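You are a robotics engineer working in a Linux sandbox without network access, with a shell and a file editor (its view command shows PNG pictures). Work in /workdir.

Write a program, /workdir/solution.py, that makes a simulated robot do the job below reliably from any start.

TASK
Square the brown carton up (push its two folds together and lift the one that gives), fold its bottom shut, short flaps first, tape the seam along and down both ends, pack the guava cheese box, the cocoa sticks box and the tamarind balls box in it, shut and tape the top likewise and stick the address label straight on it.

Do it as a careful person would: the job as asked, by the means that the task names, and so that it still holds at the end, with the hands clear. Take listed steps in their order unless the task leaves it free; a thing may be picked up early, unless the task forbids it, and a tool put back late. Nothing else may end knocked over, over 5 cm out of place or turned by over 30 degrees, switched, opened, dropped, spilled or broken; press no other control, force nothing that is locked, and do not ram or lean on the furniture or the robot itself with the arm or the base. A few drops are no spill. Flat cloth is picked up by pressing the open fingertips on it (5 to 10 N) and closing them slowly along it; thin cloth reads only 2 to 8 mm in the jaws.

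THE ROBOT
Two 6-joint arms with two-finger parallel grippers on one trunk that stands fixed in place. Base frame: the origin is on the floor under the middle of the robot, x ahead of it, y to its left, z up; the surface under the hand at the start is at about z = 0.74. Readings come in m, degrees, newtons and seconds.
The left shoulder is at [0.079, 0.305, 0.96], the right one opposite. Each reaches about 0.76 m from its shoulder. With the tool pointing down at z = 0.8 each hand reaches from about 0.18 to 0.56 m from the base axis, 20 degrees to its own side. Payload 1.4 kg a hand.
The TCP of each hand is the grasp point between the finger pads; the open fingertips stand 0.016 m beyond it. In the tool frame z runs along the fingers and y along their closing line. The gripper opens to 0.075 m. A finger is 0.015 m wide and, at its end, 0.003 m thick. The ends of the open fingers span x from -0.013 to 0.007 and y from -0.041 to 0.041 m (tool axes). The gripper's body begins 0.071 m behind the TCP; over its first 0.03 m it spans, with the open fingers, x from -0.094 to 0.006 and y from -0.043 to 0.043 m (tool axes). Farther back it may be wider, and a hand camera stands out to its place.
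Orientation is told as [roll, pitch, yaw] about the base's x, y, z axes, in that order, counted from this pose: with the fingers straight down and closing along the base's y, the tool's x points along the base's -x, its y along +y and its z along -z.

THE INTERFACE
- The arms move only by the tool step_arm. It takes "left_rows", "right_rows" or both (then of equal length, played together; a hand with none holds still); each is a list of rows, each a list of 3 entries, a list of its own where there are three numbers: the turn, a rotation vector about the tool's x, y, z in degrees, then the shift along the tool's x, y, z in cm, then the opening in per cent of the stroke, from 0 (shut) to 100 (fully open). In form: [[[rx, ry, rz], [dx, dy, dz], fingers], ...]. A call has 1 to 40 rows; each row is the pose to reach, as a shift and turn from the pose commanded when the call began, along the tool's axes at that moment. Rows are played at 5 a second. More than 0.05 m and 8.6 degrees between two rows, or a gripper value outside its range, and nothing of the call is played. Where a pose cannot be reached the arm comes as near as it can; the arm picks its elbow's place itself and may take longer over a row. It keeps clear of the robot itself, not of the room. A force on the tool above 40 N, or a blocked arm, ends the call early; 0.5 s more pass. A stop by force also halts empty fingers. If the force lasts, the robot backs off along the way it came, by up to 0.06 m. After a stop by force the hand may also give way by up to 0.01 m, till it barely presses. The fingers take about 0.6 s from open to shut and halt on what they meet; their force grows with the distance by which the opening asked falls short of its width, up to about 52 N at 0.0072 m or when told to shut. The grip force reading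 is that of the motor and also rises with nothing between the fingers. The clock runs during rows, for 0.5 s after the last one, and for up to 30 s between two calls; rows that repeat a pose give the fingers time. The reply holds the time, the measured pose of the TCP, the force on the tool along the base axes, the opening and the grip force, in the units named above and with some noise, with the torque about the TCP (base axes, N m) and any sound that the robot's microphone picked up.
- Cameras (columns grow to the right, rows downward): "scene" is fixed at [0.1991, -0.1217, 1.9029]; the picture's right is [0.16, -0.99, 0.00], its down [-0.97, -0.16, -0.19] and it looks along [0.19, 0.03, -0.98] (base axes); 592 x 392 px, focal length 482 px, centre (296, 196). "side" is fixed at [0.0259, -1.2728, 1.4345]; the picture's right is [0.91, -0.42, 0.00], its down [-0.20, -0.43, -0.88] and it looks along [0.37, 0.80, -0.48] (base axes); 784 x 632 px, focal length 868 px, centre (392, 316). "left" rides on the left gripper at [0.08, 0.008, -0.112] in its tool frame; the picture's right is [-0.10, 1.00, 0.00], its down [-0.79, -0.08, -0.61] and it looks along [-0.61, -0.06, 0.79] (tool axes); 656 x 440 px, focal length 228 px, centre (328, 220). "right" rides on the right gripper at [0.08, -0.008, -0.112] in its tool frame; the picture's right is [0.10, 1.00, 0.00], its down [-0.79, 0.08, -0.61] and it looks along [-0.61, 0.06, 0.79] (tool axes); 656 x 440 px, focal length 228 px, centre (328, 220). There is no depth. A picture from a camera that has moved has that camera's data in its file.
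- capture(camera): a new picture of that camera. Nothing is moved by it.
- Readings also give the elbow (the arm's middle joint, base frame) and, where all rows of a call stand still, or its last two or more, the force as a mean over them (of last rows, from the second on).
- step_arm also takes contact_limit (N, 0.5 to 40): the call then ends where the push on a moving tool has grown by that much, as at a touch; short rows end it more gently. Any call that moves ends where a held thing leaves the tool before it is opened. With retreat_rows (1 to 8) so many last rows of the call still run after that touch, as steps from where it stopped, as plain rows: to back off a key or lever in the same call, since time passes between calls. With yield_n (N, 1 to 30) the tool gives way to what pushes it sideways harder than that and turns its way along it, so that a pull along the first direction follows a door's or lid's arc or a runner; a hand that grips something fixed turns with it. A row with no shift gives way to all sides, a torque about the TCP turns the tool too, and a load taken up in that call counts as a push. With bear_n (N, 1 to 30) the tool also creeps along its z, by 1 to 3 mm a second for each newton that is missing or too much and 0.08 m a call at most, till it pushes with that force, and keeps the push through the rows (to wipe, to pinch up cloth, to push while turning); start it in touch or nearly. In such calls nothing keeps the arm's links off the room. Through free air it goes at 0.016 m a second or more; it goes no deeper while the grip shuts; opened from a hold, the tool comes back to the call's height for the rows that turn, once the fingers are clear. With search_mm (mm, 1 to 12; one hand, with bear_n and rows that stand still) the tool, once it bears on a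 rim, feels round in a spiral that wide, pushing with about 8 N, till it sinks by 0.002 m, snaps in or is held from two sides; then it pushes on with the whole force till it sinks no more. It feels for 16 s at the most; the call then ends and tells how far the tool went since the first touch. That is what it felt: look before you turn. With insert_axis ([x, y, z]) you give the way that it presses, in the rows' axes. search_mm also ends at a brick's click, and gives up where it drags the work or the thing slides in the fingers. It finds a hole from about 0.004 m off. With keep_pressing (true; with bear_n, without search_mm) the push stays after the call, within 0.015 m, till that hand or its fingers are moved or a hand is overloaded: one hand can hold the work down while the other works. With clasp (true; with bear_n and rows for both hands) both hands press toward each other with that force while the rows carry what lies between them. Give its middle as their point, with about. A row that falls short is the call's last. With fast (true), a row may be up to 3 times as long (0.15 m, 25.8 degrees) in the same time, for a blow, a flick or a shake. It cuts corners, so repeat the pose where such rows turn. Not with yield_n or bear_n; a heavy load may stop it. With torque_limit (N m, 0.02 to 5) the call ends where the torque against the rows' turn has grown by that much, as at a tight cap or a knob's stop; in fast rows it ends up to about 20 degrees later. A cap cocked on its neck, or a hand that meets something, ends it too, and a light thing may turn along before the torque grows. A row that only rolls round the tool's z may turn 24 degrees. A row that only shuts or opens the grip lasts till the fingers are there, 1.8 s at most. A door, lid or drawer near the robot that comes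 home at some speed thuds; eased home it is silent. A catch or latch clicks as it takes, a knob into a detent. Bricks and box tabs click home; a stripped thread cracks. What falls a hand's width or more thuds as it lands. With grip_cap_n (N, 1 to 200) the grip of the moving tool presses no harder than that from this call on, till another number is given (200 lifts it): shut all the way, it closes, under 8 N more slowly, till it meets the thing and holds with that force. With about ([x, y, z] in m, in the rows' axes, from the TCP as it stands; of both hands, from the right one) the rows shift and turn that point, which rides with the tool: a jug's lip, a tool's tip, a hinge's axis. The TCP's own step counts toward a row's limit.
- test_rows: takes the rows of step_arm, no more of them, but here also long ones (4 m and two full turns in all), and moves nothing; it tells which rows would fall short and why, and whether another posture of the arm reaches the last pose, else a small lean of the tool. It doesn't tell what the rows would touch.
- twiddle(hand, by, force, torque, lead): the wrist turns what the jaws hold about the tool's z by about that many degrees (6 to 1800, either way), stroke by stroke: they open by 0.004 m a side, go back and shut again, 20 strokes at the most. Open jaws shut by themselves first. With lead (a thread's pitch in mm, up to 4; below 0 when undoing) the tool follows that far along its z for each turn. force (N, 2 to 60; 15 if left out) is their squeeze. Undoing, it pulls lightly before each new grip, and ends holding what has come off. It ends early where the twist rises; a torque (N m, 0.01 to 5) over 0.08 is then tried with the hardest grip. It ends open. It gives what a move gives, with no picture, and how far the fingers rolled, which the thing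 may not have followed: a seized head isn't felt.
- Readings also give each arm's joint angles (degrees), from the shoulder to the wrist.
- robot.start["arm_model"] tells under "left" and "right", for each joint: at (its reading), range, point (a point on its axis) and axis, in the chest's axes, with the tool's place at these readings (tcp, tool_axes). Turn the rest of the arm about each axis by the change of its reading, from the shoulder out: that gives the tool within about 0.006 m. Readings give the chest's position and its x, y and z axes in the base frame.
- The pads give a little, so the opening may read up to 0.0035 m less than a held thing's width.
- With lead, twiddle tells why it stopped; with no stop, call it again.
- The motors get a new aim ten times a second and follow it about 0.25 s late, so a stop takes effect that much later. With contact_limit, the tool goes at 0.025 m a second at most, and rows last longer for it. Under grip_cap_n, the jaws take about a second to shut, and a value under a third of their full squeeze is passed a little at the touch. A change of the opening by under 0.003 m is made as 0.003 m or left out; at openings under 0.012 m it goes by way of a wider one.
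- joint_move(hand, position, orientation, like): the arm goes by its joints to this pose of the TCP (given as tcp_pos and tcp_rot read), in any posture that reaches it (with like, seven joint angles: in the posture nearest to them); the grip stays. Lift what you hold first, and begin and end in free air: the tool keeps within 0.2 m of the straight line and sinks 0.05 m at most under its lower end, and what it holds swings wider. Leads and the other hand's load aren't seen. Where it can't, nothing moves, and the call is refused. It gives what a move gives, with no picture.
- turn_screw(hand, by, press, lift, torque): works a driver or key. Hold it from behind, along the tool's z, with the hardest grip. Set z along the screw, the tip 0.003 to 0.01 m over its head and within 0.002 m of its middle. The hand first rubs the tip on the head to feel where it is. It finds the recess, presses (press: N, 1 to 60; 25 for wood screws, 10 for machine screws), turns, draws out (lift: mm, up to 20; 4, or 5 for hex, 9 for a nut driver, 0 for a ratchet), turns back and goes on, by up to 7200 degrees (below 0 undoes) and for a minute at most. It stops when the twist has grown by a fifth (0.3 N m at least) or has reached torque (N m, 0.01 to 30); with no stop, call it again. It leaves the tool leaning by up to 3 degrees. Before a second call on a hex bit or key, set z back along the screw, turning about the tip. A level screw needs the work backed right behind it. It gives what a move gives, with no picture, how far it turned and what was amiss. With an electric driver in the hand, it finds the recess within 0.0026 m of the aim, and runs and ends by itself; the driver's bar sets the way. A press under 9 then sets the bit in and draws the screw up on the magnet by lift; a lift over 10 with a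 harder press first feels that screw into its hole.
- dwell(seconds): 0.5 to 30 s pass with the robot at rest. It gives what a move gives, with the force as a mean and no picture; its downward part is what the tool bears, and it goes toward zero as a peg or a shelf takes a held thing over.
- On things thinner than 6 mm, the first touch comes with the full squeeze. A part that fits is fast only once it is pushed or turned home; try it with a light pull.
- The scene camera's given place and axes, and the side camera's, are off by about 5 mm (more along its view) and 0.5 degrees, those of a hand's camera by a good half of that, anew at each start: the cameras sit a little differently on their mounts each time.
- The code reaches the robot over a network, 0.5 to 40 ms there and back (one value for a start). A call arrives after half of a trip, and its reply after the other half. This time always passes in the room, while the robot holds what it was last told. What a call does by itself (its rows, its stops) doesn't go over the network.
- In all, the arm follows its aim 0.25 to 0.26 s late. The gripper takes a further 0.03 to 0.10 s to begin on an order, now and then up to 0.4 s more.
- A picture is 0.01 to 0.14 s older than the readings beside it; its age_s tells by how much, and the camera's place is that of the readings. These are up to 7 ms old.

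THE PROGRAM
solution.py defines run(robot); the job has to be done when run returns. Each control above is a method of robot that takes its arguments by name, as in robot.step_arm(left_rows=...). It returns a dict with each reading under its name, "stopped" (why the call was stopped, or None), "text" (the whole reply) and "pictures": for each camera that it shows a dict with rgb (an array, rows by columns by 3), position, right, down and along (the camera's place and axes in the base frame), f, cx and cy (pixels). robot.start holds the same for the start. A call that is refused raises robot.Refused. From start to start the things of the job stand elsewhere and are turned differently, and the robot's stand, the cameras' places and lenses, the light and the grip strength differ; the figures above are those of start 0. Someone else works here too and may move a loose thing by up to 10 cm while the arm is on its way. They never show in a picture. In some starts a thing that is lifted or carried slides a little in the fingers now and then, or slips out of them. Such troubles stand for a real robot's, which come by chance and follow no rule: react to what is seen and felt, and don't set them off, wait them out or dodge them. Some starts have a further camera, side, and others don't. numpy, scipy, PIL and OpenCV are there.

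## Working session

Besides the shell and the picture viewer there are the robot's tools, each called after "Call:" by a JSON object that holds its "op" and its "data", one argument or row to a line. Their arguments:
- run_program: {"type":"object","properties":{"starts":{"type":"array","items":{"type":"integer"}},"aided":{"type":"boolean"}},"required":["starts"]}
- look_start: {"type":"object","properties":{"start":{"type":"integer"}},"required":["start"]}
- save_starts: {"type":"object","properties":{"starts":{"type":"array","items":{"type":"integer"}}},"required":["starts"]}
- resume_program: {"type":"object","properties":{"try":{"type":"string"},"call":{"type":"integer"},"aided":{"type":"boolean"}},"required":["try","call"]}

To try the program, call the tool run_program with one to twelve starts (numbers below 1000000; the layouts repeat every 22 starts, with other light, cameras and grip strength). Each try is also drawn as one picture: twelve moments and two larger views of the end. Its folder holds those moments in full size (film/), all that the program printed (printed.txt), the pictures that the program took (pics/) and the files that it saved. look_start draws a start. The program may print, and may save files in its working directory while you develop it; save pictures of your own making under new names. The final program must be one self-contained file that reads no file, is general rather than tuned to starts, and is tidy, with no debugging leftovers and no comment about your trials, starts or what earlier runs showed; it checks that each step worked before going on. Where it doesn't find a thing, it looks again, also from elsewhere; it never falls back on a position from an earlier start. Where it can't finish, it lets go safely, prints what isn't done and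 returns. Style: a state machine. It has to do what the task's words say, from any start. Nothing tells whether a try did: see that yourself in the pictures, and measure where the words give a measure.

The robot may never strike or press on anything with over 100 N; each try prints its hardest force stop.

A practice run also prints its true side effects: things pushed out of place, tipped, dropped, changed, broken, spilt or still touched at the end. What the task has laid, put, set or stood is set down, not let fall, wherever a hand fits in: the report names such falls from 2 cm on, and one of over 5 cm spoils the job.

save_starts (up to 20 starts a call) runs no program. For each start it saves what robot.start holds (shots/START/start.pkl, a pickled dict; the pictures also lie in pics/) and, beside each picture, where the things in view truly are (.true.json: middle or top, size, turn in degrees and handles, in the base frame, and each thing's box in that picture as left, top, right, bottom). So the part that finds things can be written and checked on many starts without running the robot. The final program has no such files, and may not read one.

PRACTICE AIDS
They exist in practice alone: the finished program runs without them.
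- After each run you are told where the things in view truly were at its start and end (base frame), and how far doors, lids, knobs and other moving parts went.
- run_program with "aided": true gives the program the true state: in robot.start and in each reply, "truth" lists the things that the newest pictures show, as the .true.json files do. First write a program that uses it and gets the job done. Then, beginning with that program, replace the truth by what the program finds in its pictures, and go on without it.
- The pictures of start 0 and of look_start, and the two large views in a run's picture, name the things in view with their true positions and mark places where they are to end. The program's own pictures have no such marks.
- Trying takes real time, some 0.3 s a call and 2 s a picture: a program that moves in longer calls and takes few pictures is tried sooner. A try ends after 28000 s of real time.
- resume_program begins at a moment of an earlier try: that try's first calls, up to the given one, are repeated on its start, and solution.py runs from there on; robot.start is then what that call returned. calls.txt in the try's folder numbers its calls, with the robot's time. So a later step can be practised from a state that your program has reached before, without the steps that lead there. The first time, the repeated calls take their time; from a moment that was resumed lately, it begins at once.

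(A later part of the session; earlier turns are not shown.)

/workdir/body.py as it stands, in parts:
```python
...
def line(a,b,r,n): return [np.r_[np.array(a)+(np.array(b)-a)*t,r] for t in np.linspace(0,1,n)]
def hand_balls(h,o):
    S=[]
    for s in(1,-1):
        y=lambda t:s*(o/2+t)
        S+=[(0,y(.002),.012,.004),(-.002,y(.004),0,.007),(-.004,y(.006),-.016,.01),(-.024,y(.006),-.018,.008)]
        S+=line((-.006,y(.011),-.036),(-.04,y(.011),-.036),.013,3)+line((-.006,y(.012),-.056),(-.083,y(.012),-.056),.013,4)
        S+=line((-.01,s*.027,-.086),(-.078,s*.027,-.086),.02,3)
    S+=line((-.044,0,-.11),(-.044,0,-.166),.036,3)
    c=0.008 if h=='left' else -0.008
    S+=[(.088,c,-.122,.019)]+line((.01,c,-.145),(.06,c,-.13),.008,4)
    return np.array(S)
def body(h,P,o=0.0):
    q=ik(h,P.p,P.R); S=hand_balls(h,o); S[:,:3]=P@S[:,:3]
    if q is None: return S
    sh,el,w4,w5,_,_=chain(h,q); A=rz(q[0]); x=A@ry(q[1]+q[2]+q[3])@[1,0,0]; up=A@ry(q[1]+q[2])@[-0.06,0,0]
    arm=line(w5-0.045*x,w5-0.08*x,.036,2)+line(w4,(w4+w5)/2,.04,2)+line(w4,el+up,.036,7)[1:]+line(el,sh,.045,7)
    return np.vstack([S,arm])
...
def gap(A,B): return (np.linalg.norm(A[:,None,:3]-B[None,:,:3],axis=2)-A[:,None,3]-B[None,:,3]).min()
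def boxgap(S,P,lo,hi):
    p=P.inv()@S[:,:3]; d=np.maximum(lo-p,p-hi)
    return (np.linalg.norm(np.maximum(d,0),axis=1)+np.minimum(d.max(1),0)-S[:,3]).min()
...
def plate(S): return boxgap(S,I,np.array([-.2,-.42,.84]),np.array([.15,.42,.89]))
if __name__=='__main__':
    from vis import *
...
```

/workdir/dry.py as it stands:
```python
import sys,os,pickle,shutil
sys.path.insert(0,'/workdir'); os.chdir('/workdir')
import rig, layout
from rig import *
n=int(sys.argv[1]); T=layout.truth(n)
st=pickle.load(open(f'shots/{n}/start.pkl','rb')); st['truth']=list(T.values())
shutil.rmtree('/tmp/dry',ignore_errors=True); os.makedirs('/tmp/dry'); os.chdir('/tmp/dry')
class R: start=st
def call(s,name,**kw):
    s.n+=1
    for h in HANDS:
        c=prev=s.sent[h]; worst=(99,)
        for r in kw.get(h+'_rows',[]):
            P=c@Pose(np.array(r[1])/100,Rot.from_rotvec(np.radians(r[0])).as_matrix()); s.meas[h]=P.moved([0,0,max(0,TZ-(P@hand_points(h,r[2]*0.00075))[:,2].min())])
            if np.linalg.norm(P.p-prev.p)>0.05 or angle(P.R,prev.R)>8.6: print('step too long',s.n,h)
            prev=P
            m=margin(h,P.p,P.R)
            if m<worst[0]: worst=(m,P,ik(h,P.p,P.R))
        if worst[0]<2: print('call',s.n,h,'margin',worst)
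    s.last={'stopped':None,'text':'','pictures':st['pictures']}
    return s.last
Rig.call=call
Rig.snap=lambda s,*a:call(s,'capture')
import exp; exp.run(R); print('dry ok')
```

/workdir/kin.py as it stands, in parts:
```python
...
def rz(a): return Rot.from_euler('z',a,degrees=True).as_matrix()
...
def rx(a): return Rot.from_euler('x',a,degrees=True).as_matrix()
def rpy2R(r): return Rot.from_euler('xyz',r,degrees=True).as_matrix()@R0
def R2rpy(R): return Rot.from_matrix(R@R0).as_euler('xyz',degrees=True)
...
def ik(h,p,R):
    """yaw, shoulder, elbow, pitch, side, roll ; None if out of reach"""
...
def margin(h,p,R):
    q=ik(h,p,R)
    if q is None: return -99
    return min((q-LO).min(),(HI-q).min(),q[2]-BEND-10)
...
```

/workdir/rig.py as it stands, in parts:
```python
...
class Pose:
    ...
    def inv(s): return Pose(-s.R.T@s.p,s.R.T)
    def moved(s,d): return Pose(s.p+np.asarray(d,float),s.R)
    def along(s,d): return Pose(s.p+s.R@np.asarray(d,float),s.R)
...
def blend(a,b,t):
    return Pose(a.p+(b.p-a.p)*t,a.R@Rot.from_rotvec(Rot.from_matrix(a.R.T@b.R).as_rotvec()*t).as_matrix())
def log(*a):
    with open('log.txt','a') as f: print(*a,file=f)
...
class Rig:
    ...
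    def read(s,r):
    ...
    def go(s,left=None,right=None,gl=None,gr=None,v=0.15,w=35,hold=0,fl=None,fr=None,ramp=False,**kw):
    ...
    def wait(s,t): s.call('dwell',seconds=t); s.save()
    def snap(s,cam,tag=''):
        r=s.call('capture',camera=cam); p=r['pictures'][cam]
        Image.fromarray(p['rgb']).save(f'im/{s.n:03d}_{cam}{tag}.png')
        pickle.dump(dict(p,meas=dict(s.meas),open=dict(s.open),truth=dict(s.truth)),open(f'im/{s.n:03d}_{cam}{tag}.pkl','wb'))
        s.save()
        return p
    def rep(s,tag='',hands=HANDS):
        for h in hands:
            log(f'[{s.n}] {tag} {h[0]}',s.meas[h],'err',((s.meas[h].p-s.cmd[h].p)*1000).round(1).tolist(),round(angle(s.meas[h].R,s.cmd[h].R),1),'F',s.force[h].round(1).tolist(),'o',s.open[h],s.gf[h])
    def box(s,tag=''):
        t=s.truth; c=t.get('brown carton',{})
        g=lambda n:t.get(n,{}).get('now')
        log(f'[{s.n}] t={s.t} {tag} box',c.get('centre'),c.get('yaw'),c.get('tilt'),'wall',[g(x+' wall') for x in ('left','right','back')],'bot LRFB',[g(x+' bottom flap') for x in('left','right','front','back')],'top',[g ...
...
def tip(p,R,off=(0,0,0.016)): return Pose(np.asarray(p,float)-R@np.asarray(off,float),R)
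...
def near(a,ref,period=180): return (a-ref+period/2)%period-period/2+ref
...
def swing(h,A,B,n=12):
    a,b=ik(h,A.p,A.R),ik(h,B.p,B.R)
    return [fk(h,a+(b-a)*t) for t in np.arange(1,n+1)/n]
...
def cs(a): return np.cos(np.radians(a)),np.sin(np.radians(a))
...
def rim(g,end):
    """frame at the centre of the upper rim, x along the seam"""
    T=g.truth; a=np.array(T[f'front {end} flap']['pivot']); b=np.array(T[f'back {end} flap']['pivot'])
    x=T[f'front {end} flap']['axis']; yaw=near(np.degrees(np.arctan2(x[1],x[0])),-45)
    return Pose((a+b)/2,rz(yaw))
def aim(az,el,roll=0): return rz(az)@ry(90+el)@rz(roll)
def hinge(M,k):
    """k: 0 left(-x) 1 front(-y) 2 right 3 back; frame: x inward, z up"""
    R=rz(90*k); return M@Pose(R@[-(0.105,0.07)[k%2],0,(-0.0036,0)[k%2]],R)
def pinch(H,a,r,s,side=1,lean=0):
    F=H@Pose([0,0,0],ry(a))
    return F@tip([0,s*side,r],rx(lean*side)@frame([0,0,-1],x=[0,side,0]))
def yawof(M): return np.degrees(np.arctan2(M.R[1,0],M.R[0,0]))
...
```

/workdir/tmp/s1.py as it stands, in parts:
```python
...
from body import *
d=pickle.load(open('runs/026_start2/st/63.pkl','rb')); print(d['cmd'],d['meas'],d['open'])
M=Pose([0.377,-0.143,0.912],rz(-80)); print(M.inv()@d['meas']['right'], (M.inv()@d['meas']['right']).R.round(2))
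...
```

View /workdir/tmp/a.png

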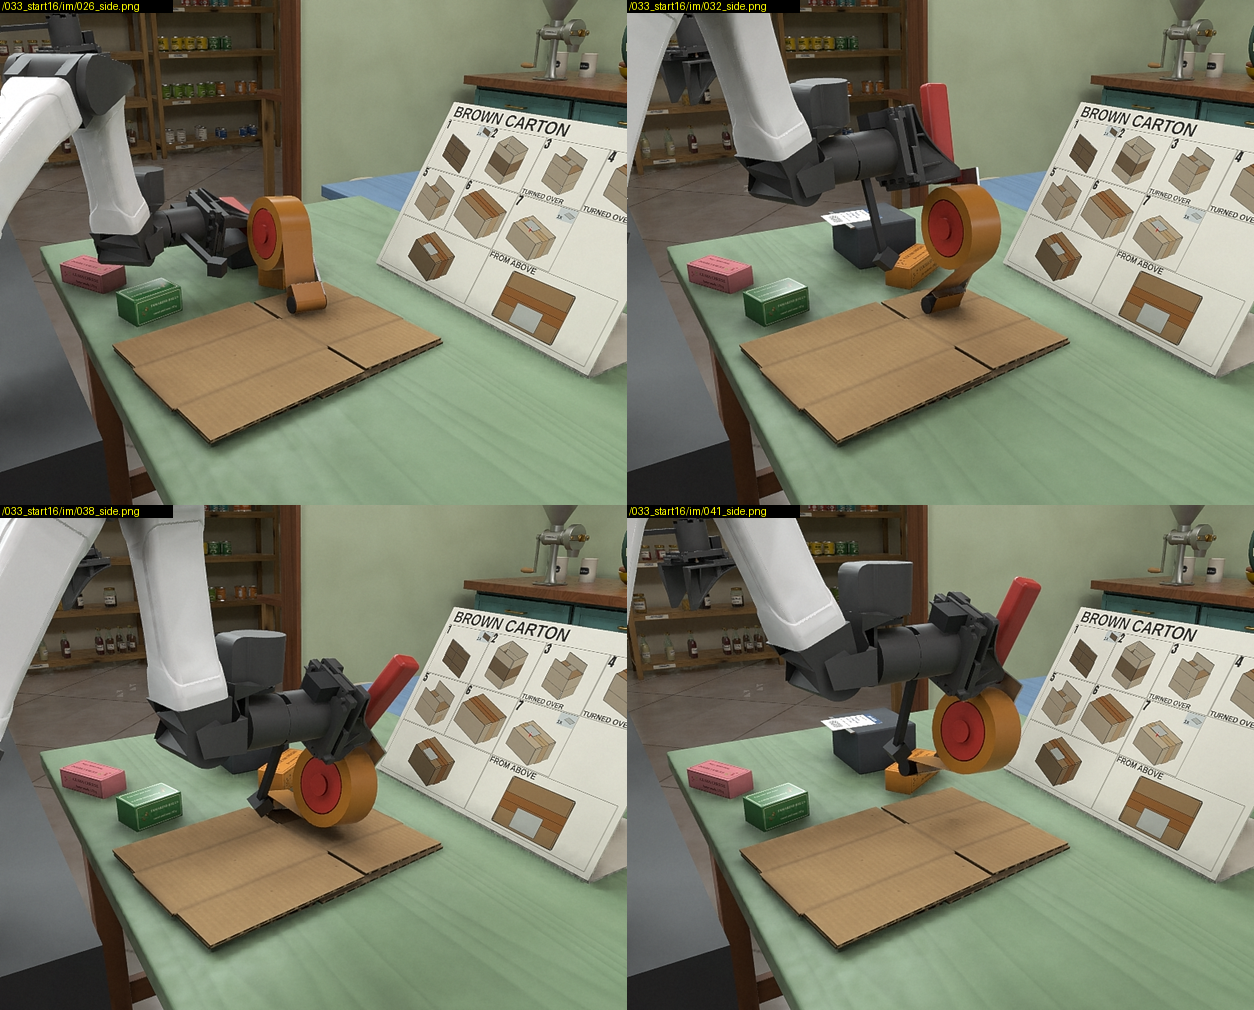

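```bash
cd /workdir; cat > exp.py <<'E'
from rig import *
M0=Pose([0.377,-0.143,0.912],rz(-80)); M1=Pose([0.385,-0.16,0.912],rz(-130))
def poke(M,k,a,r,s,R): return tip(hinge(M,k)@[r*cs(a)[1],s,r*cs(a)[0]],R)
def stroke(M,k,top):
    az=yawof(M)+180
    if k==2: return [poke(M,2,a,0.05,0.02,aim(az,np.interp(a,[0,90],[55,80]))) for a in np.linspace(-35,top,10)]
    if k==0: return [poke(M,0,a,np.interp(a,[0,90],[0.056,0.05]),-0.02,aim(az,62)) for a in np.linspace(-35,top,10)]
    return [poke(M,3,a,0.055,0,aim(az,60)) for a in np.linspace(-35,top,10)]
def run(robot):
    g=Rig(robot,('026_start2',63))
    g.go(right=[blend(M0,M1,t)@M0.inv()@g.cmd['right'] for t in(.33,.66,1)],v=0.08,w=25)
    g.go(gr=40); g.go(right=Pose(g.cmd['right'].p+[-0.03,-0.036,0.06],aim(50,65,180)) if 0 else g.cmd['right'].moved([-0.04,-0.048,0.045]))
    g.go(right=swing('right',g.cmd['right'],tip([0.3,-0.33,1.02],aim(30,60))),gr=0)
    g.snap('scene'); g.box(); M=rim(g,'bottom'); M=Pose(M.p,rz(near(yawof(M),-130))); log(M)
    H=hinge(M,1)
    g.go(left=swing('left',g.cmd['left'],pinch(H,-25,0.045,0.03).moved([0,0,0.05]))+[pinch(H,-25,0.04,0.03)],gl=90)
    g.go(gl=0,hold=1); g.go(left=[pinch(H,a,0.04,0.03) for a in(-40,-55)]); g.snap('scene'); g.box('held')
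    M=rim(g,'bottom'); M=Pose(M.p,rz(near(yawof(M),-130))); log(M)
    for k,top in((0,135),(2,135),(3,120)):
        w=stroke(M,k,top)
        g.go(right=[Pose([*w[0].p[:2],1.015],w[0].R),w[0]])
        g.go(right=w[1:6],v=0.05); g.box(f'{k} mid')
        g.go(right=w[6:],v=0.05); g.snap('scene'); g.box(f'{k} end'); g.rep('',['right'])
        g.go(right=[w[-3],Pose([*w[-3].p[:2],1.015],w[-3].R)],v=0.08); g.box(f'{k} free')
    g.snap('side')
E
python3 dry.py 2;  python3 - <<'E'
from exp import *
from body import *
M=M1; Lb=body('left',pinch(hinge(M,1),-55,0.04,0.03),0)
for k,top in((0,135),(2,135),(3,120)):
    print(k,[(round(margin('right',P.p,P.R)),round(1000*gap(body('right',P),Lb))) for P in stroke(M,k,top)])
E
```

```text
call 64 right margin (np.float64(-33.50758649261721), [0.4814, -0.1613, 0.958] [0.0, 0.0, -136.0], array([ 15.50758649,  30.1414976 ,  71.34698229,  78.51152011,
         0.        , 151.50758649]))
call 65 right margin (np.float64(-33.50758649261721), [0.4814, -0.1613, 0.958] [0.0, 0.0, -136.0], array([ 15.50758649,  30.1414976 ,  71.34698229,  78.51152011,
         0.        , 151.50758649]))
call 66 right margin (np.float64(-31.755330304616024), [0.4681, -0.1773, 0.973] [0.0, 0.0, -136.0], array([ 13.7553303 ,  26.0500444 ,  74.04535639,  79.9045992 ,
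         0.        , 149.7553303 ]))
call 67 right margin (np.float64(-20.027509896632978), [0.4347, -0.2106, 1.0073] [0.0, 1.3, -129.3], array([  8.69778472,  17.04780443,  78.91003446,  83.07883317,
         0.79977632, 138.0275099 ]))
0 [(36, 107), (36, 104), (37, 98), (39, 89), (42, 79), (46, 70), (50, 62), (53, 57), (57, 48), (59, 41)]
2 [(36, 120), (37, 116), (39, 110), (38, 102), (36, 93), (35, 87), (34, 77), (34, 68), (38, 62), (41, 58)]
3 [(36, 171), (36, 173), (36, 169), (38, 153), (41, 138), (44, 124), (47, 112), (51, 102), (55, 98), (57, 99)]Traceback (most recent call last):
  File "/workdir/dry.py", line 24, in <module>
    import exp; exp.run(R); print('dry ok')
                ~~~~~~~^^^
  File "/workdir/exp.py", line 16, in run
    g.go(left=swing('left',g.cmd['left'],pinch(H,-25,0.045,0.03).moved([0,0,0.05]))+[pinch(H,-25,0.04,0.03)],gl=90)
              ~~~~~^^^^^^^^^^^^^^^^^^^^^^^^^^^^^^^^^^^^^^^^^^^^^^^^^^^^^^^^^^^^^^^^
  File "/workdir/rig.py", line 167, in swing
    return [fk(h,a+(b-a)*t) for t in np.arange(1,n+1)/n]
                    ~^~
TypeError: unsupported operand type(s) for -: 'NoneType' and 'float'
```

```bash
cd /workdir; python3 - <<'E'
s=open('exp.py').read()
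s=s.replace("('026_start2',63)","('029_start2',70)")
s=s.replace("g.go(right=Pose(g.cmd['right'].p+[-0.03,-0.036,0.06],aim(50,65,180)) if 0 else g.cmd['right'].moved([-0.04,-0.048,0.045]))","g.go(right=pinch(hinge(M1,0),15,0.092,0.044,-1).moved([0.01,0.01,0]))")
s=s.replace("M=rim(g,'bottom'); M=Pose(M.p,rz(near(yawof(M),-130))); log(M)","M=see(g,M1)")
s=s.replace("[0.385,-0.16,0.912]","[0.37,-0.17,0.912]")
open('exp.py','w').write(s)
open('rig.py','a').write('''def see(g,M,end='bottom'):
    if os.getcwd()=='/tmp/dry': return M
    N=rim(g,end); N=Pose(N.p,rz(near(yawof(N),yawof(M)))); log('  rim',N.p.round(4),round(yawof(N),1)); return N
''')
E
python3 dry.py 2
```

```text
dry ok
```

Call:
{"op": "resume_program", "data": {
  "try": "029_start2",
  "call": 70,
  "aided": true
}}

```text
start 2: the program ran to its end; ended at 150 s after 5 calls; force stops 0; side effects: none; picture: runs/034_start2/film.png
truly, at the start (base frame, m): brown carton middle [0.399, -0.11, 0.742], turned -3.0 degrees; guava cheese box middle [0.344, 0.06, 0.756], turned 5.0 degrees; brown carton inside top [0.397, -0.154, 0.813], turned -3.0 degrees; cocoa sticks box middle [0.426, 0.144, 0.758], turned -18.0 degrees; tamarind balls box middle [0.479, 0.315, 0.759], turned 31.0 degrees; address label middle [0.589, 0.226, 0.815], turned -120.0 degrees; brown carton left bottom flap middle [0.359, -0.19, 0.748], turned to 0.0 degrees (shut 90.0, open 0.0); brown carton left wall middle [0.364, -0.107, 0.748], turned to 2.0 degrees (shut 90.0, open 0.0); brown carton front bottom flap middle [0.394, -0.196, 0.742], turned to 0.0 degrees (shut 90.0, open 0.0); brown carton left top flap middle [0.369, -0.025, 0.748], turned to 0.0 degrees (shut 90.0, open 0.0); brown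 carton front top flap middle [0.405, -0.023, 0.742], turned to 0.0 degrees (shut 90.0, open 0.0); brown carton back bottom flap middle [0.534, -0.204, 0.751], turned to 0.0 degrees (shut 90.0, open 0.0); brown carton back wall middle [0.539, -0.118, 0.751], turned to 178.0 degrees (shut 90.0, open 0.0); brown carton back top flap middle [0.544, -0.032, 0.751], turned to 0.0 degrees (shut 90.0, open 0.0); brown carton right top flap middle [0.579, -0.038, 0.744], turned to -0.0 degrees (shut 90.0, open 0.0); label feeder middle [0.622, 0.207, 0.777], turned -120.0 degrees
truly, at the end (base frame, m): brown carton middle [0.353, -0.152, 0.861], turned -103.0 degrees; guava cheese box middle [0.344, 0.06, 0.756], turned 5.0 degrees; brown carton inside top [0.423, -0.168, 0.906], turned -103.0 degrees; cocoa sticks box middle [0.426, 0.144, 0.758], turned -18.0 degrees; tamarind balls box middle [0.479, 0.315, 0.759], turned 31.0 degrees; address label middle [0.589, 0.226, 0.815], turned -120.0 degrees; brown carton right bottom flap middle [0.388, -0.295, 0.944], turned to -1.2 degrees (shut 90.0, open 0.0); brown carton right wall middle [0.389, -0.294, 0.861], turned to 70.0 degrees (shut 90.0, open 0.0); brown carton front bottom flap middle [0.352, -0.152, 0.948], turned to -1.4 degrees (shut 90.0, open 0.0); brown carton back bottom flap middle [0.473, -0.229, 0.948], turned to 1.3 degrees (shut 90.0, open 0.0); brown carton back wall middle [0.474, -0.229, 0.861], turned to 110.0 degrees (shut 90.0, open 0.0); brown carton right top flap middle [0.389, -0.294, 0.779], turned to -0.3 degrees (shut 90.0, open 0.0); brown carton left bottom flap middle [0.438, -0.088, 0.944], turned to 1.5 degrees (shut 90.0, open 0.0); brown carton front top flap middle [0.353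, -0.152, 0.775], turned to 0.6 degrees (shut 90.0, open 0.0); brown carton back top flap middle [0.474, -0.229, 0.775], turned to 0.1 degrees (shut 90.0, open 0.0); brown carton left wall middle [0.439, -0.087, 0.861], turned to 70.0 degrees (shut 90.0, open 0.0)
truly, parts that move: brown carton left bottom flap turns from 90 (shut) to 0 (open) degrees: 0 at the start, -1.5 to 4.1 on the way, 1.5 at the end; brown carton left wall turns from 90 (shut) to 0 (open) degrees: 2 at the start, 2 to 89.3 on the way, 70 at the end; brown carton front bottom flap turns from 90 (shut) to 0 (open) degrees: 0 at the start, -1.4 to 0 on the way, -1.4 at the end; brown carton left top flap turns from 90 (shut) to 0 (open) degrees: 0 at the start, -0.9 to 0 on the way, -0.9 at the end; brown carton front top flap turns from 90 (shut) to 0 (open) degrees: 0 at the start, 0 to 0.6 on the way, 0.6 at the end; brown carton back bottom flap turns from 90 (shut) to 0 (open) degrees: 0 at the start, 0 to 1.3 on the way, 1.3 at the end; brown carton back wall turns from 90 (shut) to 0 (open) degrees: 178 at the start, 90.7 to 178 on the way, 110 at the end; brown carton back top flap turns from 90 (shut) to 0 (open) degrees: 0 at the start, 0 to 0.1 on the way, 0.1 at the end
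```

```bash
cd /workdir; W=130 ./L 3 0.9
```

```text
runs/034_start2
[75] t=149.7  box [0.353, -0.152, 0.861] -103.0 90 wall [70.0, 70.0, 110.0] bot LRFB [1.5, -1.2, -1.4, 1.3] top [None, -0.3, 0.6, 
  rim [ 0.4135 -0.1905  0.912 ] -103.3
    ~~~~~~~^^^^^^^
  File "/workdir/exp.py", line 16, in run
    g.go(left=swing('left',g.cmd['left'],pinch(H,-25,0.045,0.03).moved([0,0,0.05]))+[pinch(H,-25,0.04,0.03)],gl=90)
              ~~~~~^^^^^^^^^^^^^^^^^^^^^^^^^^^^^^^^^^^^^^^^^^^^^^^^^^^^^^^^^^^^^^^^
  File "/workdir/rig.py", line 167, in swing
    return [fk(h,a+(b-a)*t) for t in np.arange(1,n+1)/n]
                    ~^~
TypeError: unsupported operand type(s) for -: 'NoneType' and 'float'
```

View /workdir/tmp/a.png

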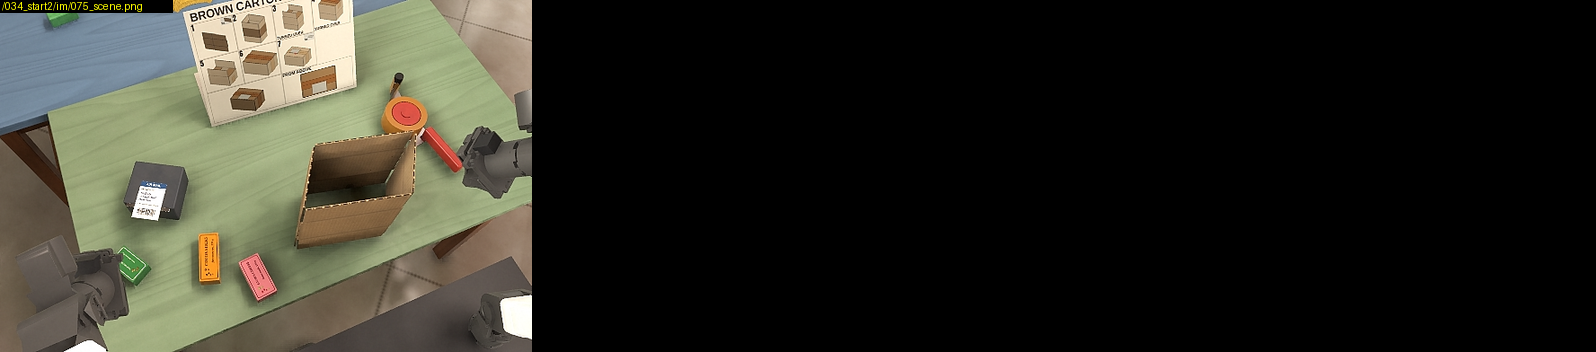

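```bash
cd /workdir; python3 - <<'E'
s=open('exp.py').read()
s=s.replace("g.go(right=[blend(M0,M1,t)@M0.inv()@g.cmd['right'] for t in(.33,.66,1)],v=0.08,w=25)","g.go(right=[(blend(M0,M1,t)@M0.inv()@g.cmd['right']).moved([0,0,z]) for t,z in((0,.03),(.33,.03),(.66,.03),(1,.03),(1,0))],v=0.06,w=20)")
s=s.replace("[0.37,-0.17,0.912]","[0.37,-0.15,0.912]").replace("pinch(H,-25","pinch(H,-30")
open('exp.py','w').write(s)
E
python3 dry.py 2
```

```text
call 71 right margin (np.float64(1.9516427688630813), [0.3975, -0.0447, 0.9992] [5.0, 0.0, -38.3], array([30.84182929, 35.27961863, 53.99716792, 86.04835723,  1.77558975,
       69.24764526]))
dry ok
```

Call:
{"op": "resume_program", "data": {
  "try": "029_start2",
  "call": 70,
  "aided": true
}}

```text
start 2: the program ran to its end; ended at 175 s after 17 calls; force stops 1, the hardest at 48 N; side effects: parcel left bottom is still touched; parcel front bottom is still touched; picture: runs/035_start2/film.png
truly, at the start (base frame, m): brown carton middle [0.399, -0.11, 0.742], turned -3.0 degrees; guava cheese box middle [0.344, 0.06, 0.756], turned 5.0 degrees; brown carton inside top [0.397, -0.154, 0.813], turned -3.0 degrees; cocoa sticks box middle [0.426, 0.144, 0.758], turned -18.0 degrees; tamarind balls box middle [0.479, 0.315, 0.759], turned 31.0 degrees; address label middle [0.589, 0.226, 0.815], turned -120.0 degrees; brown carton left bottom flap middle [0.359, -0.19, 0.748], turned to 0.0 degrees (shut 90.0, open 0.0); brown carton left wall middle [0.364, -0.107, 0.748], turned to 2.0 degrees (shut 90.0, open 0.0); brown carton front bottom flap middle [0.394, -0.196, 0.742], turned to 0.0 degrees (shut 90.0, open 0.0); brown carton left top flap middle [0.369, -0.025, 0.748], turned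 to 0.0 degrees (shut 90.0, open 0.0); brown carton front top flap middle [0.405, -0.023, 0.742], turned to 0.0 degrees (shut 90.0, open 0.0); brown carton back bottom flap middle [0.534, -0.204, 0.751], turned to 0.0 degrees (shut 90.0, open 0.0); brown carton back wall middle [0.539, -0.118, 0.751], turned to 178.0 degrees (shut 90.0, open 0.0); brown carton back top flap middle [0.544, -0.032, 0.751], turned to 0.0 degrees (shut 90.0, open 0.0); brown carton right top flap middle [0.579, -0.038, 0.744], turned to -0.0 degrees (shut 90.0, open 0.0); label feeder middle [0.622, 0.207, 0.777], turned -120.0 degrees
truly, at the end (base frame, m): brown carton middle [0.266, -0.222, 0.866], turned -130.0 degrees; guava cheese box middle [0.344, 0.06, 0.756], turned 5.0 degrees; brown carton inside top [0.323, -0.267, 0.911], turned -130.0 degrees; cocoa sticks box middle [0.426, 0.144, 0.758], turned -18.0 degrees; tamarind balls box middle [0.479, 0.315, 0.759], turned 31.0 degrees; address label middle [0.589, 0.226, 0.815], turned -120.0 degrees; brown carton left bottom flap middle [0.393, -0.183, 0.943], turned to -7.4 degrees (shut 90.0, open 0.0); brown carton front bottom flap middle [0.268, -0.218, 0.952], turned to -2.4 degrees (shut 90.0, open 0.0); brown carton left wall middle [0.387, -0.189, 0.861], turned to 87.1 degrees (shut 90.0, open 0.0); brown carton back bottom flap middle [0.374, -0.316, 0.952], turned to 1.3 degrees (shut 90.0, open 0.0); brown carton back wall middle [0.372, -0.319, 0.866], turned to 92.9 degrees (shut 90.0, open 0.0); brown carton left top flap middle [0.384, -0.192, 0.779], turned to 0.6 degrees (shut 90.0, open 0.0); brown carton front top flap middle [0.264, -0.226, 0.78], turned to 1.5 degrees (shut 90.0, open 0.0); brown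 carton right bottom flap middle [0.253, -0.35, 0.954], turned to -1.2 degrees (shut 90.0, open 0.0); brown carton right wall middle [0.251, -0.353, 0.871], turned to 87.1 degrees (shut 90.0, open 0.0); brown carton back top flap middle [0.369, -0.322, 0.78], turned to 0.4 degrees (shut 90.0, open 0.0)
truly, parts that move: brown carton left bottom flap turns from 90 (shut) to 0 (open) degrees: 0 at the start, -7.4 to 4.2 on the way, -7.4 at the end; brown carton left wall turns from 90 (shut) to 0 (open) degrees: 2 at the start, 2 to 89.3 on the way, 87.1 at the end; brown carton front bottom flap turns from 90 (shut) to 0 (open) degrees: 0 at the start, -2.4 to 7 on the way, -2.4 at the end; brown carton left top flap turns from 90 (shut) to 0 (open) degrees: 0 at the start, -0.9 to 0.6 on the way, 0.6 at the end; brown carton front top flap turns from 90 (shut) to 0 (open) degrees: 0 at the start, -1.5 to 1.5 on the way, 1.5 at the end; brown carton back bottom flap turns from 90 (shut) to 0 (open) degrees: 0 at the start, 0 to 1.3 on the way, 1.3 at the end; brown carton back wall turns from 90 (shut) to 0 (open) degrees: 178 at the start, 90.7 to 178 on the way, 92.9 at the end; brown carton back top flap turns from 90 (shut) to 0 (open) degrees: 0 at the start, -0.4 to 1.3 on the way, 0.4 at the end
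```

```bash
cd /workdir; W=130 ./L 3 0.9
```

```text
runs/035_start2
[75] t=151.5  box [0.322, -0.115, 0.861] -123.0 90 wall [87.3, 87.3, 92.7] bot LRFB [1.3, -1.2, -1.4, 1.3] top [None, -0.3, 0.6, 0
  rim [ 0.3805 -0.156   0.912 ] -122.7
[79] t=158.1 held box [0.324, -0.116, 0.861] -122.0 90 wall [87.0, 87.0, 93.0] bot LRFB [1.3, -1.2, 1.3, 1.3] top [-0.9, -0.3, -0.
  rim [ 0.383  -0.1575  0.912 ] -121.9
[81] t=163.7 0 mid box [0.295, -0.179, 0.861] -118.0 90 wall [87.0, 87.0, 93.0] bot LRFB [1.3, -1.2, 1.3, 1.3] top [-0.9, None, -0
[83] t=165.6 0 end box [0.271, -0.298, 0.885] -104.0 91 wall [86.0, 86.0, 94.0] bot LRFB [-6.5, -1.2, 1.3, 1.3] top [0.6, None, 0.
[83]  r [0.4009, -0.0906, 0.8868] [-0.9, -29.2, 58.4] err [2.0, 3.6, -0.4] 1.4 F [-0.2, -0.4, 3.9] o 0.0 46.3
[84] t=168.0 0 free box [0.262, -0.288, 0.861] -112.0 90 wall [85.7, 85.7, 94.3] bot LRFB [-1.4, -1.2, 1.3, 1.3] top [0.6, None, 0
[86] t=172.7 2 mid box [0.262, -0.248, 0.861] -124.0 90 wall [85.4, 85.4, 94.6] bot LRFB [-1.5, -1.2, 0.4, 1.3] top [0.6, None, 0.
   ! 87 ['stopped in row 7 (right hand): the force on the tool passed its limit at 48 N (the readings are from after the stop); th
    ~~~~~~~^^^^^^^
  File "/workdir/exp.py", line 23, in run
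    g.go(right=w[6:],v=0.05); g.snap('scene'); g.box(f'{k} end'); g.rep('',['right'])
    ~~~~^^^^^^^^^^^^^^^^^^^^
  File "/workdir/rig.py", line 99, in go
    return s.play(paths,**kw)
           ~~~~~~^^^^^^^^^^^^
RuntimeError: stopped in row 7 (right hand): the force on the tool passed its limit at 48 N (the readings are from
```

View /workdir/tmp/a.png

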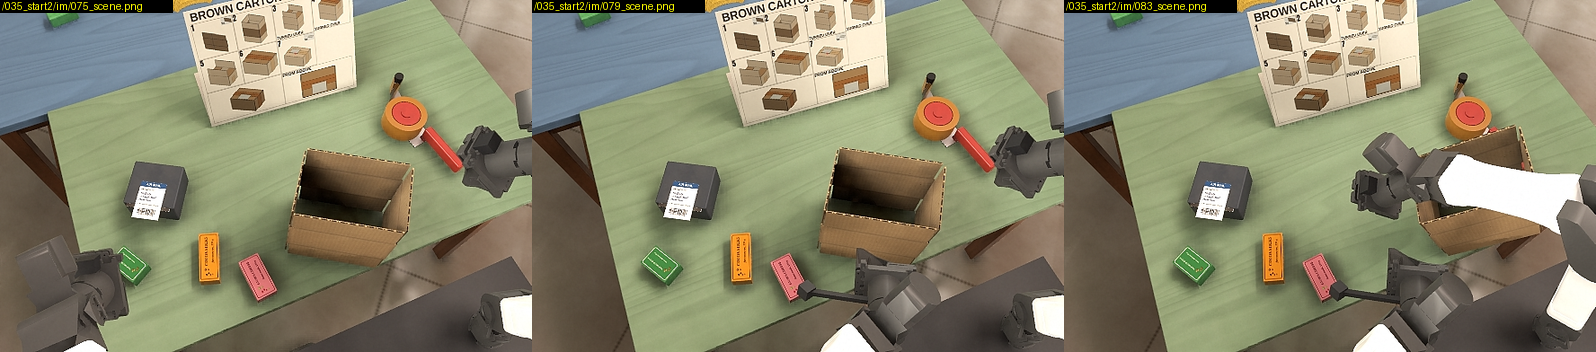

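```bash
cd /workdir; python3 - <<'E'
s=open('exp.py').read()
a=s.index("    g=Rig"); b=s.index("    for k,top")
s=s[:a]+'''    g=Rig(robot,('035_start2',75))
    M=see(g,Pose([0.3805,-0.156,0.912],rz(-122.7))); H=hinge(M,1)
    P=pinch(H,-35,0.038,0.03); E=P.moved(H.R@[0.07*cs(35)[1],0,0.07*(1-cs(35)[0])])
    g.go(left=swing('left',g.cmd['left'],pinch(H,-50,0.05,0.03).moved([0,0,0.06])),gl=100)
    g.go(left=[E.along([0,0,-0.015]),E],v=0.05); g.snap('left'); g.box()
    g.go(left=P,gl=10,ramp=True,v=0.03); g.box()
    g.go(gl=0,hold=1); g.go(left=[pinch(H,a,0.038,0.03) for a in(-45,-55)]); g.snap('scene'); g.box('held'); g.rep('',['left'])
    assert g.open['left']>0.001
    M=see(g,M)
'''+s[b:]
open('exp.py','w').write(s)
E
python3 dry.py 2
```

```text
Traceback (most recent call last):
  File "/workdir/dry.py", line 24, in <module>
    import exp; exp.run(R); print('dry ok')
                ~~~~~~~^^^
  File "/workdir/exp.py", line 17, in run
    assert g.open['left']>0.001
           ^^^^^^^^^^^^^^^^^^^^
AssertionError
```

```bash
cd /workdir; python3 -O dry.py 2
```

```text
dry ok
```

Call:
{"op": "resume_program", "data": {
  "try": "035_start2",
  "call": 75,
  "aided": true
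}}

```text
start 2: the program ran to its end; ended at 187 s after 23 calls; force stops 0; side effects: parcel back bottom is still touched; parcel front bottom is still touched; picture: runs/036_start2/film.png
truly, at the start (base frame, m): brown carton middle [0.399, -0.11, 0.742], turned -3.0 degrees; guava cheese box middle [0.344, 0.06, 0.756], turned 5.0 degrees; brown carton inside top [0.397, -0.154, 0.813], turned -3.0 degrees; cocoa sticks box middle [0.426, 0.144, 0.758], turned -18.0 degrees; tamarind balls box middle [0.479, 0.315, 0.759], turned 31.0 degrees; address label middle [0.589, 0.226, 0.815], turned -120.0 degrees; brown carton left bottom flap middle [0.359, -0.19, 0.748], turned to 0.0 degrees (shut 90.0, open 0.0); brown carton left wall middle [0.364, -0.107, 0.748], turned to 2.0 degrees (shut 90.0, open 0.0); brown carton front bottom flap middle [0.394, -0.196, 0.742], turned to 0.0 degrees (shut 90.0, open 0.0); brown carton left top flap middle [0.369, -0.025, 0.748], turned to 0.0 degrees (shut 90.0, open 0.0); brown carton front top flap middle [0.405, -0.023, 0.742], turned to 0.0 degrees (shut 90.0, open 0.0); brown carton back bottom flap middle [0.534, -0.204, 0.751], turned to 0.0 degrees (shut 90.0, open 0.0); brown carton back wall middle [0.539, -0.118, 0.751], turned to 178.0 degrees (shut 90.0, open 0.0); brown carton back top flap middle [0.544, -0.032, 0.751], turned to 0.0 degrees (shut 90.0, open 0.0); brown carton right top flap middle [0.579, -0.038, 0.744], turned to -0.0 degrees (shut 90.0, open 0.0); label feeder middle [0.622, 0.207, 0.777], turned -120.0 degrees
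truly, at the end (base frame, m): brown carton middle [0.351, -0.13, 0.859], turned -119.0 degrees; guava cheese box middle [0.344, 0.06, 0.756], turned 5.0 degrees; brown carton inside top [0.357, -0.131, 0.943], turned -119.0 degrees; cocoa sticks box middle [0.426, 0.144, 0.758], turned -18.0 degrees; tamarind balls box middle [0.479, 0.315, 0.759], turned 31.0 degrees; address label middle [0.589, 0.226, 0.815], turned -120.0 degrees; brown carton front bottom flap middle [0.291, -0.095, 0.91], turned to 2.5 degrees (shut 90.0, open 0.0); brown carton back bottom flap middle [0.385, -0.087, 1.017], turned to 0.0 degrees (shut 90.0, open 0.0); brown carton back wall middle [0.445, -0.122, 0.967], turned to 68.9 degrees (shut 90.0, open 0.0); brown carton right bottom flap middle [0.289, -0.185, 0.964], turned to 1.5 degrees (shut 90.0, open 0.0); brown carton right wall middle [0.347, -0.22, 0.916], turned to 111.1 degrees (shut 90.0, open 0.0); brown carton left bottom flap middle [0.392, 0.002, 0.958], turned to -1.4 degrees (shut 90.0, open 0.0); brown carton back top flap middle [0.506, -0.158, 0.917], turned to -0.8 degrees (shut 90.0, open 0.0); brown carton left wall middle [0.45, -0.033, 0.91], turned to 111.1 degrees (shut 90.0, open 0.0); brown carton right top flap middle [0.404, -0.254, 0.868], turned to -1.2 degrees (shut 90.0, open 0.0); brown carton front top flap middle [0.412, -0.166, 0.809], turned to 1.2 degrees (shut 90.0, open 0.0)
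truly, parts that move: brown carton left bottom flap turns from 90 (shut) to 0 (open) degrees: 0 at the start, -1.5 to 4.2 on the way, -1.4 at the end; brown carton left wall turns from 90 (shut) to 0 (open) degrees: 2 at the start, 2 to 135 on the way, 111.1 at the end; brown carton front bottom flap turns from 90 (shut) to 0 (open) degrees: 0 at the start, -9.2 to 2.5 on the way, 2.5 at the end; brown carton left top flap turns from 90 (shut) to 0 (open) degrees: 0 at the start, -0.9 to 3.3 on the way, 1.2 at the end; brown carton front top flap turns from 90 (shut) to 0 (open) degrees: 0 at the start, 0 to 7.6 on the way, 1.2 at the end; brown carton back bottom flap turns from 90 (shut) to 0 (open) degrees: 0 at the start, 0 to 4.7 on the way, 0 at the end; brown carton back wall turns from 90 (shut) to 0 (open) degrees: 178 at the start, 45 to 178 on the way, 68.9 at the end; brown carton back top flap turns from 90 (shut) to 0 (open) degrees: 0 at the start, -0.8 to 0 on the way, -0.8 at the end
```

```bash
cd /workdir; W=130 ./L 3 0.8
```

```text
runs/036_start2
  rim [ 0.3805 -0.156   0.912 ] -122.7
[78] t=157.6  box [0.322, -0.115, 0.861] -123.0 90 wall [87.3, 87.3, 92.7] bot LRFB [1.3, -1.2, -1.4, 1.3] top [-0.9, None, 0.6, 0
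[79] t=160.4  box [0.34, -0.117, 0.85] -117.0 65 wall [84.7, 84.7, 95.3] bot LRFB [1.2, -1.2, -0.9, 1.3] top [-0.9, None, 1.3, 0.0
[82] t=162.4 held box [0.36, -0.13, 0.867] -117.0 39 wall [84.3, 84.3, 95.7] bot LRFB [1.2, -1.2, -3.0, 1.1] top [-0.9, -0.3, 1.1,
[82]  l [0.2994, -0.0674, 0.9394] [53.5, -0.2, -122.9] err [-1.2, 1.6, -3.6] 1.5 F [1.9, -4.9, 0.2] o 0.0023 59.9
  rim [ 0.363 -0.135  0.955] -117.3
[84] t=167.8 0 mid box [0.346, -0.13, 0.853] -118.0 40 wall [135.0, 135.0, 45.0] bot LRFB [-0.8, 1.4, -1.2, 3.9] top [-0.9, None, 
[86] t=169.7 0 end box [0.333, -0.12, 0.833] -116.0 48 wall [135.0, 135.0, 45.0] bot LRFB [-1.5, 1.4, -5.1, 1.5] top [3.3, None, 7
[86]  r [0.4025, -0.0667, 0.945] [-9.4, -32.7, 67.0] err [28.7, 3.9, 14.8] 9.4 F [-0.3, -5.3, 17.6] o 0.0 46.5
[87] t=171.5 0 free box [0.353, -0.13, 0.86] -118.0 37 wall [133.8, 133.8, 46.2] bot LRFB [-1.5, -1.2, 0.4, 1.6] top [None, -1.3, 
[89] t=175.7 2 mid box [0.356, -0.124, 0.859] -118.0 40 wall [118.1, 118.1, 61.9] bot LRFB [-1.5, 2.7, -2.6, 1.4] top [None, -1.2,
[91] t=177.6 2 end box [0.347, -0.118, 0.845] -119.0 48 wall [135.0, 135.0, 45.0] bot LRFB [-1.5, 7.2, -8.5, 4.7] top [None, -1.2,
[91]  r [0.3132, -0.1859, 0.9312] [-1.1, -11.1, 63.0] err [1.2, 4.3, -0.6] 1.5 F [1.6, 2.2, 6.9] o 0.0 45.8
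[92] t=179.5 2 free box [0.36, -0.125, 0.863] -117.0 40 wall [119.5, 119.5, 60.5] bot LRFB [-1.5, 2.3, -3.6, 0.0] top [1.2, -1.2, 
[94] t=183.3 3 mid box [0.35, -0.125, 0.854] -119.0 40 wall [100.4, 100.4, 79.6] bot LRFB [-1.4, 1.5, -1.1, 0.0] top [1.2, -1.2, N
[96] t=185.2 3 end box [0.33, -0.122, 0.834] -121.0 52 wall [114.9, 114.9, 65.1] bot LRFB [-1.4, 1.5, -9.2, 0.0] top [1.2, -1.2, N
[96]  r [0.4073, -0.1485, 0.9535] [-9.4, -33.7, 68.1] err [28.1, 3.9, 12.1] 8.8 F [3.5, 0.4, 4.5] o 0.0 45.8
[97] t=186.8 3 free box [0.351, -0.13, 0.859] -119.0 36 wall [111.1, 111.1, 68.9] bot LRFB [-1.4, 1.5, 2.5, 0.0] top [None, -1.2, 
```

View /workdir/tmp/a.png

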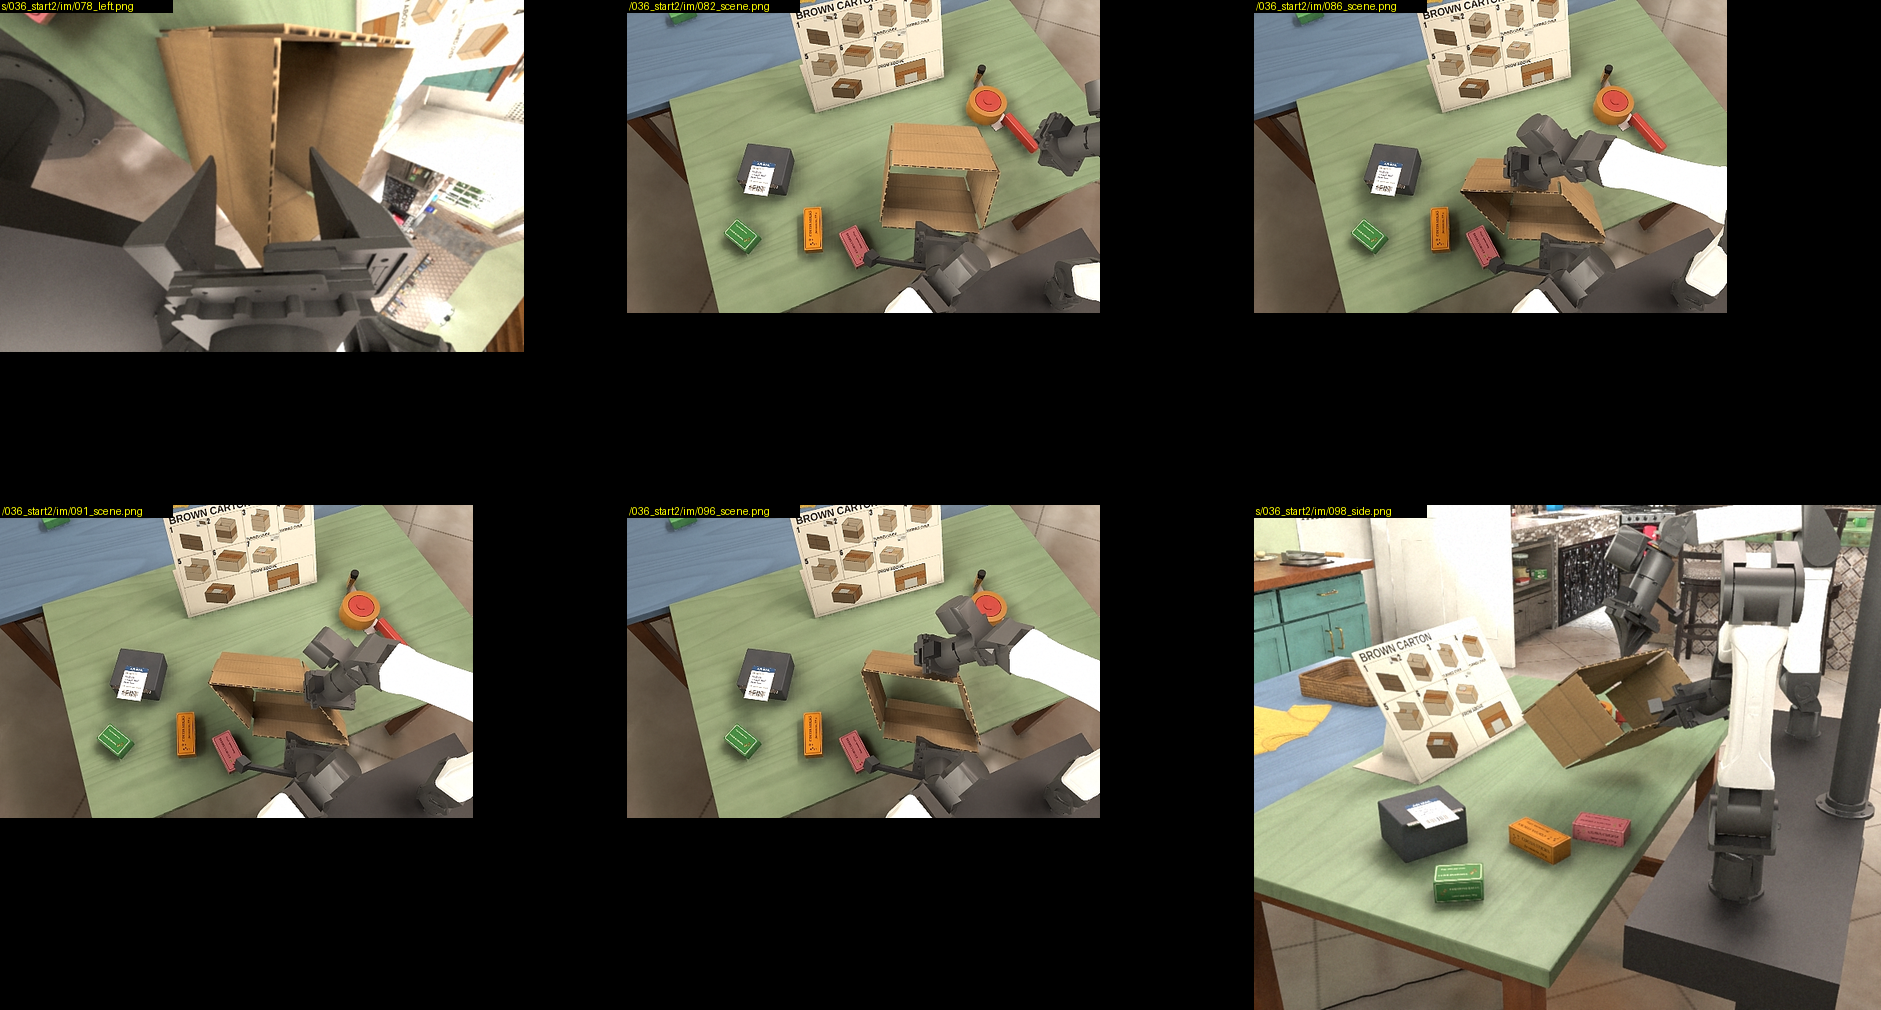

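```bash
cd /workdir; cat >> body.py <<'E'
def cartongap(S,M,ang,skip=(),H=0.17):
    """clearance of spheres from walls and flaps (ang by k)"""
    g=[]
    for k in range(4):
        Hk=hinge(M,k); w=(0.067,0.103)[k%2]
        g.append(boxgap(S,Hk,np.array([-.002,-w,-H]),np.array([.002,w,0])))
        if k not in skip: g.append(boxgap(S,Hk@Pose([0,0,0],ry(ang[k])),np.array([-.002,-w,0]),np.array([.002,w,.07])))
    return min(g)
E
python3 - <<'E'
s=open('/workdir/body.py').read(); a=s.index("if __name__"); b=s.index("def cartongap"); open('/workdir/body.py','w').write(s[:a]+s[b:])
s=open('/workdir/kin.py').read()
a=s.index("def rz"); b=s.index("def rpy2R")
s=s[:a]+'''import math
def rz(a): c,s=math.cos(math.radians(a)),math.sin(math.radians(a)); return np.array([[c,-s,0],[s,c,0],[0,0,1]])
def ry(a): c,s=math.cos(math.radians(a)),math.sin(math.radians(a)); return np.array([[c,0,s],[0,1,0],[-s,0,c]])
def rx(a): c,s=math.cos(math.radians(a)),math.sin(math.radians(a)); return np.array([[1,0,0],[0,c,-s],[0,s,c]])
'''+s[b:]
open('/workdir/kin.py','w').write(s)
s=open('/workdir/body.py').read().replace("def hand_balls","import functools\n@functools.cache\ndef hand_balls").replace("S=hand_balls(h,o);","S=hand_balls(h,o).copy();"); open('/workdir/body.py','w').write(s)
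E
cat > tmp/s1.py <<'E'
import sys; sys.path.insert(0,'/workdir')
from body import *
M=Pose([0.377,-0.143,0.912],rz(-80))
for e in(60,50,40):
  HP=tip(M@[0.0,0.07,0.045],aim(100,e)); Rb=body('right',HP,0); print(e,ik('right',HP.p,HP.R).round(),cartongap(Rb,M,[0]*4,[3]))
  res=[]
  for az in range(-130,41,10):
    for el in range(30,91,10):
      for roll in range(-105,106,15):
        m=99;gp=1;gc=1
        for a in(-30,30,60,90,115,138):
            c,s=cs(a); P=tip(hinge(M,0)@[0.05*s,0.035,0.05*c],aim(az,el,roll))
            m=min(m,margin('left',P.p,P.R))
            if m<3: break
            S=body('left',P,0); gp=min(gp,gap(S,Rb)); gc=min(gc,cartongap(S,M,[0]*4,[0]))
        if m>=3: res.append((round(min(gp,gc+0.005),3),az,el,roll,round(m),round(gp,3),round(gc,3)))
  for r in sorted(res)[::-1][:4]: print([float(x) for x in r])
E
time python3 tmp/s1.py
```

```text
60 [ 16.  31.  67.  78.  30. -83.] 0.0444641016151377
[0.007, -10.0, 60.0, 75.0, 30.0, 0.007, 0.002]
[0.006, -30.0, 50.0, 45.0, 57.0, 0.011, 0.001]
[0.006, -30.0, 50.0, 30.0, 56.0, 0.006, 0.001]
[0.005, 10.0, 50.0, -30.0, 28.0, 0.01, -0.0]
50 [ 12.  31.  70.  77.  40. -87.] 0.03847554012104609
[0.008, -10.0, 50.0, 30.0, 44.0, 0.008, 0.006]
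[0.008, -10.0, 50.0, 15.0, 45.0, 0.008, 0.003]
[0.008, -20.0, 50.0, 30.0, 51.0, 0.012, 0.003]
[0.007, -10.0, 60.0, 75.0, 30.0, 0.014, 0.002]
40 [  8.  32.  72.  78.  50. -93.] 0.03736325750514995
[0.011, -10.0, 50.0, 30.0, 44.0, 0.016, 0.006]
[0.011, -40.0, 60.0, 30.0, 41.0, 0.011, 0.007]
[0.01, 0.0, 60.0, 75.0, 20.0, 0.013, 0.005]
[0.01, -40.0, 60.0, 45.0, 42.0, 0.015, 0.005]
real	0m9.249s
user	0m9.313s
sys	0m0.055s
```

```bash
cd /workdir; cat >> rig.py <<'E'
def poke(M,k,a,r,s,R): return tip(hinge(M,k)@[r*cs(a)[1],s,r*cs(a)[0]],R)
E
cat > exp.py <<'E'
from rig import *
def run(robot):
    g=Rig(robot,('026_start2',67))
    M=Pose([0.377,-0.143,0.912],rz(-80))
    HP=tip(M@[0.005,0.07,0.043],aim(100,42))
    g.go(right=swing('right',g.cmd['right'],HP.moved([0,0,0.06]))+[HP],gr=70); g.go(gr=0,hold=1); g.snap('scene'); g.box(); g.rep('',['right'])
    M=see(g,M); R=aim(-25,52,30)
    at=lambda a:poke(M,0,a,0.05,0.032,R)
    g.go(left=[at(-35).moved([0,0,0.05]),at(-35)],gl=0); a0=-35
    for top,back in((45,None),(92,20),(115,40),(145,60)):
        g.go(left=[at(a) for a in np.linspace(a0,top,6)],v=0.04); g.snap('left'); g.box(top); g.rep('',['left']); a0=top
        if back: g.go(left=[at(a) for a in np.linspace(top,back,6)],v=0.06); g.box('back'); a0=back
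    g.go(left=g.cmd['left'].moved([-0.03,0.05,0.09])); g.snap('scene'); g.wait(10); g.box()
E
python3 dry.py 2
```

```text
call 68 right margin (np.float64(-4.692983540067274), [0.4489, -0.1475, 1.0246] [-0.0, -48.0, 100.0], array([  8.3866834 ,  34.08058865,  55.01737714,  92.69298354,
        47.97478179, -92.41027843]))
dry ok
```

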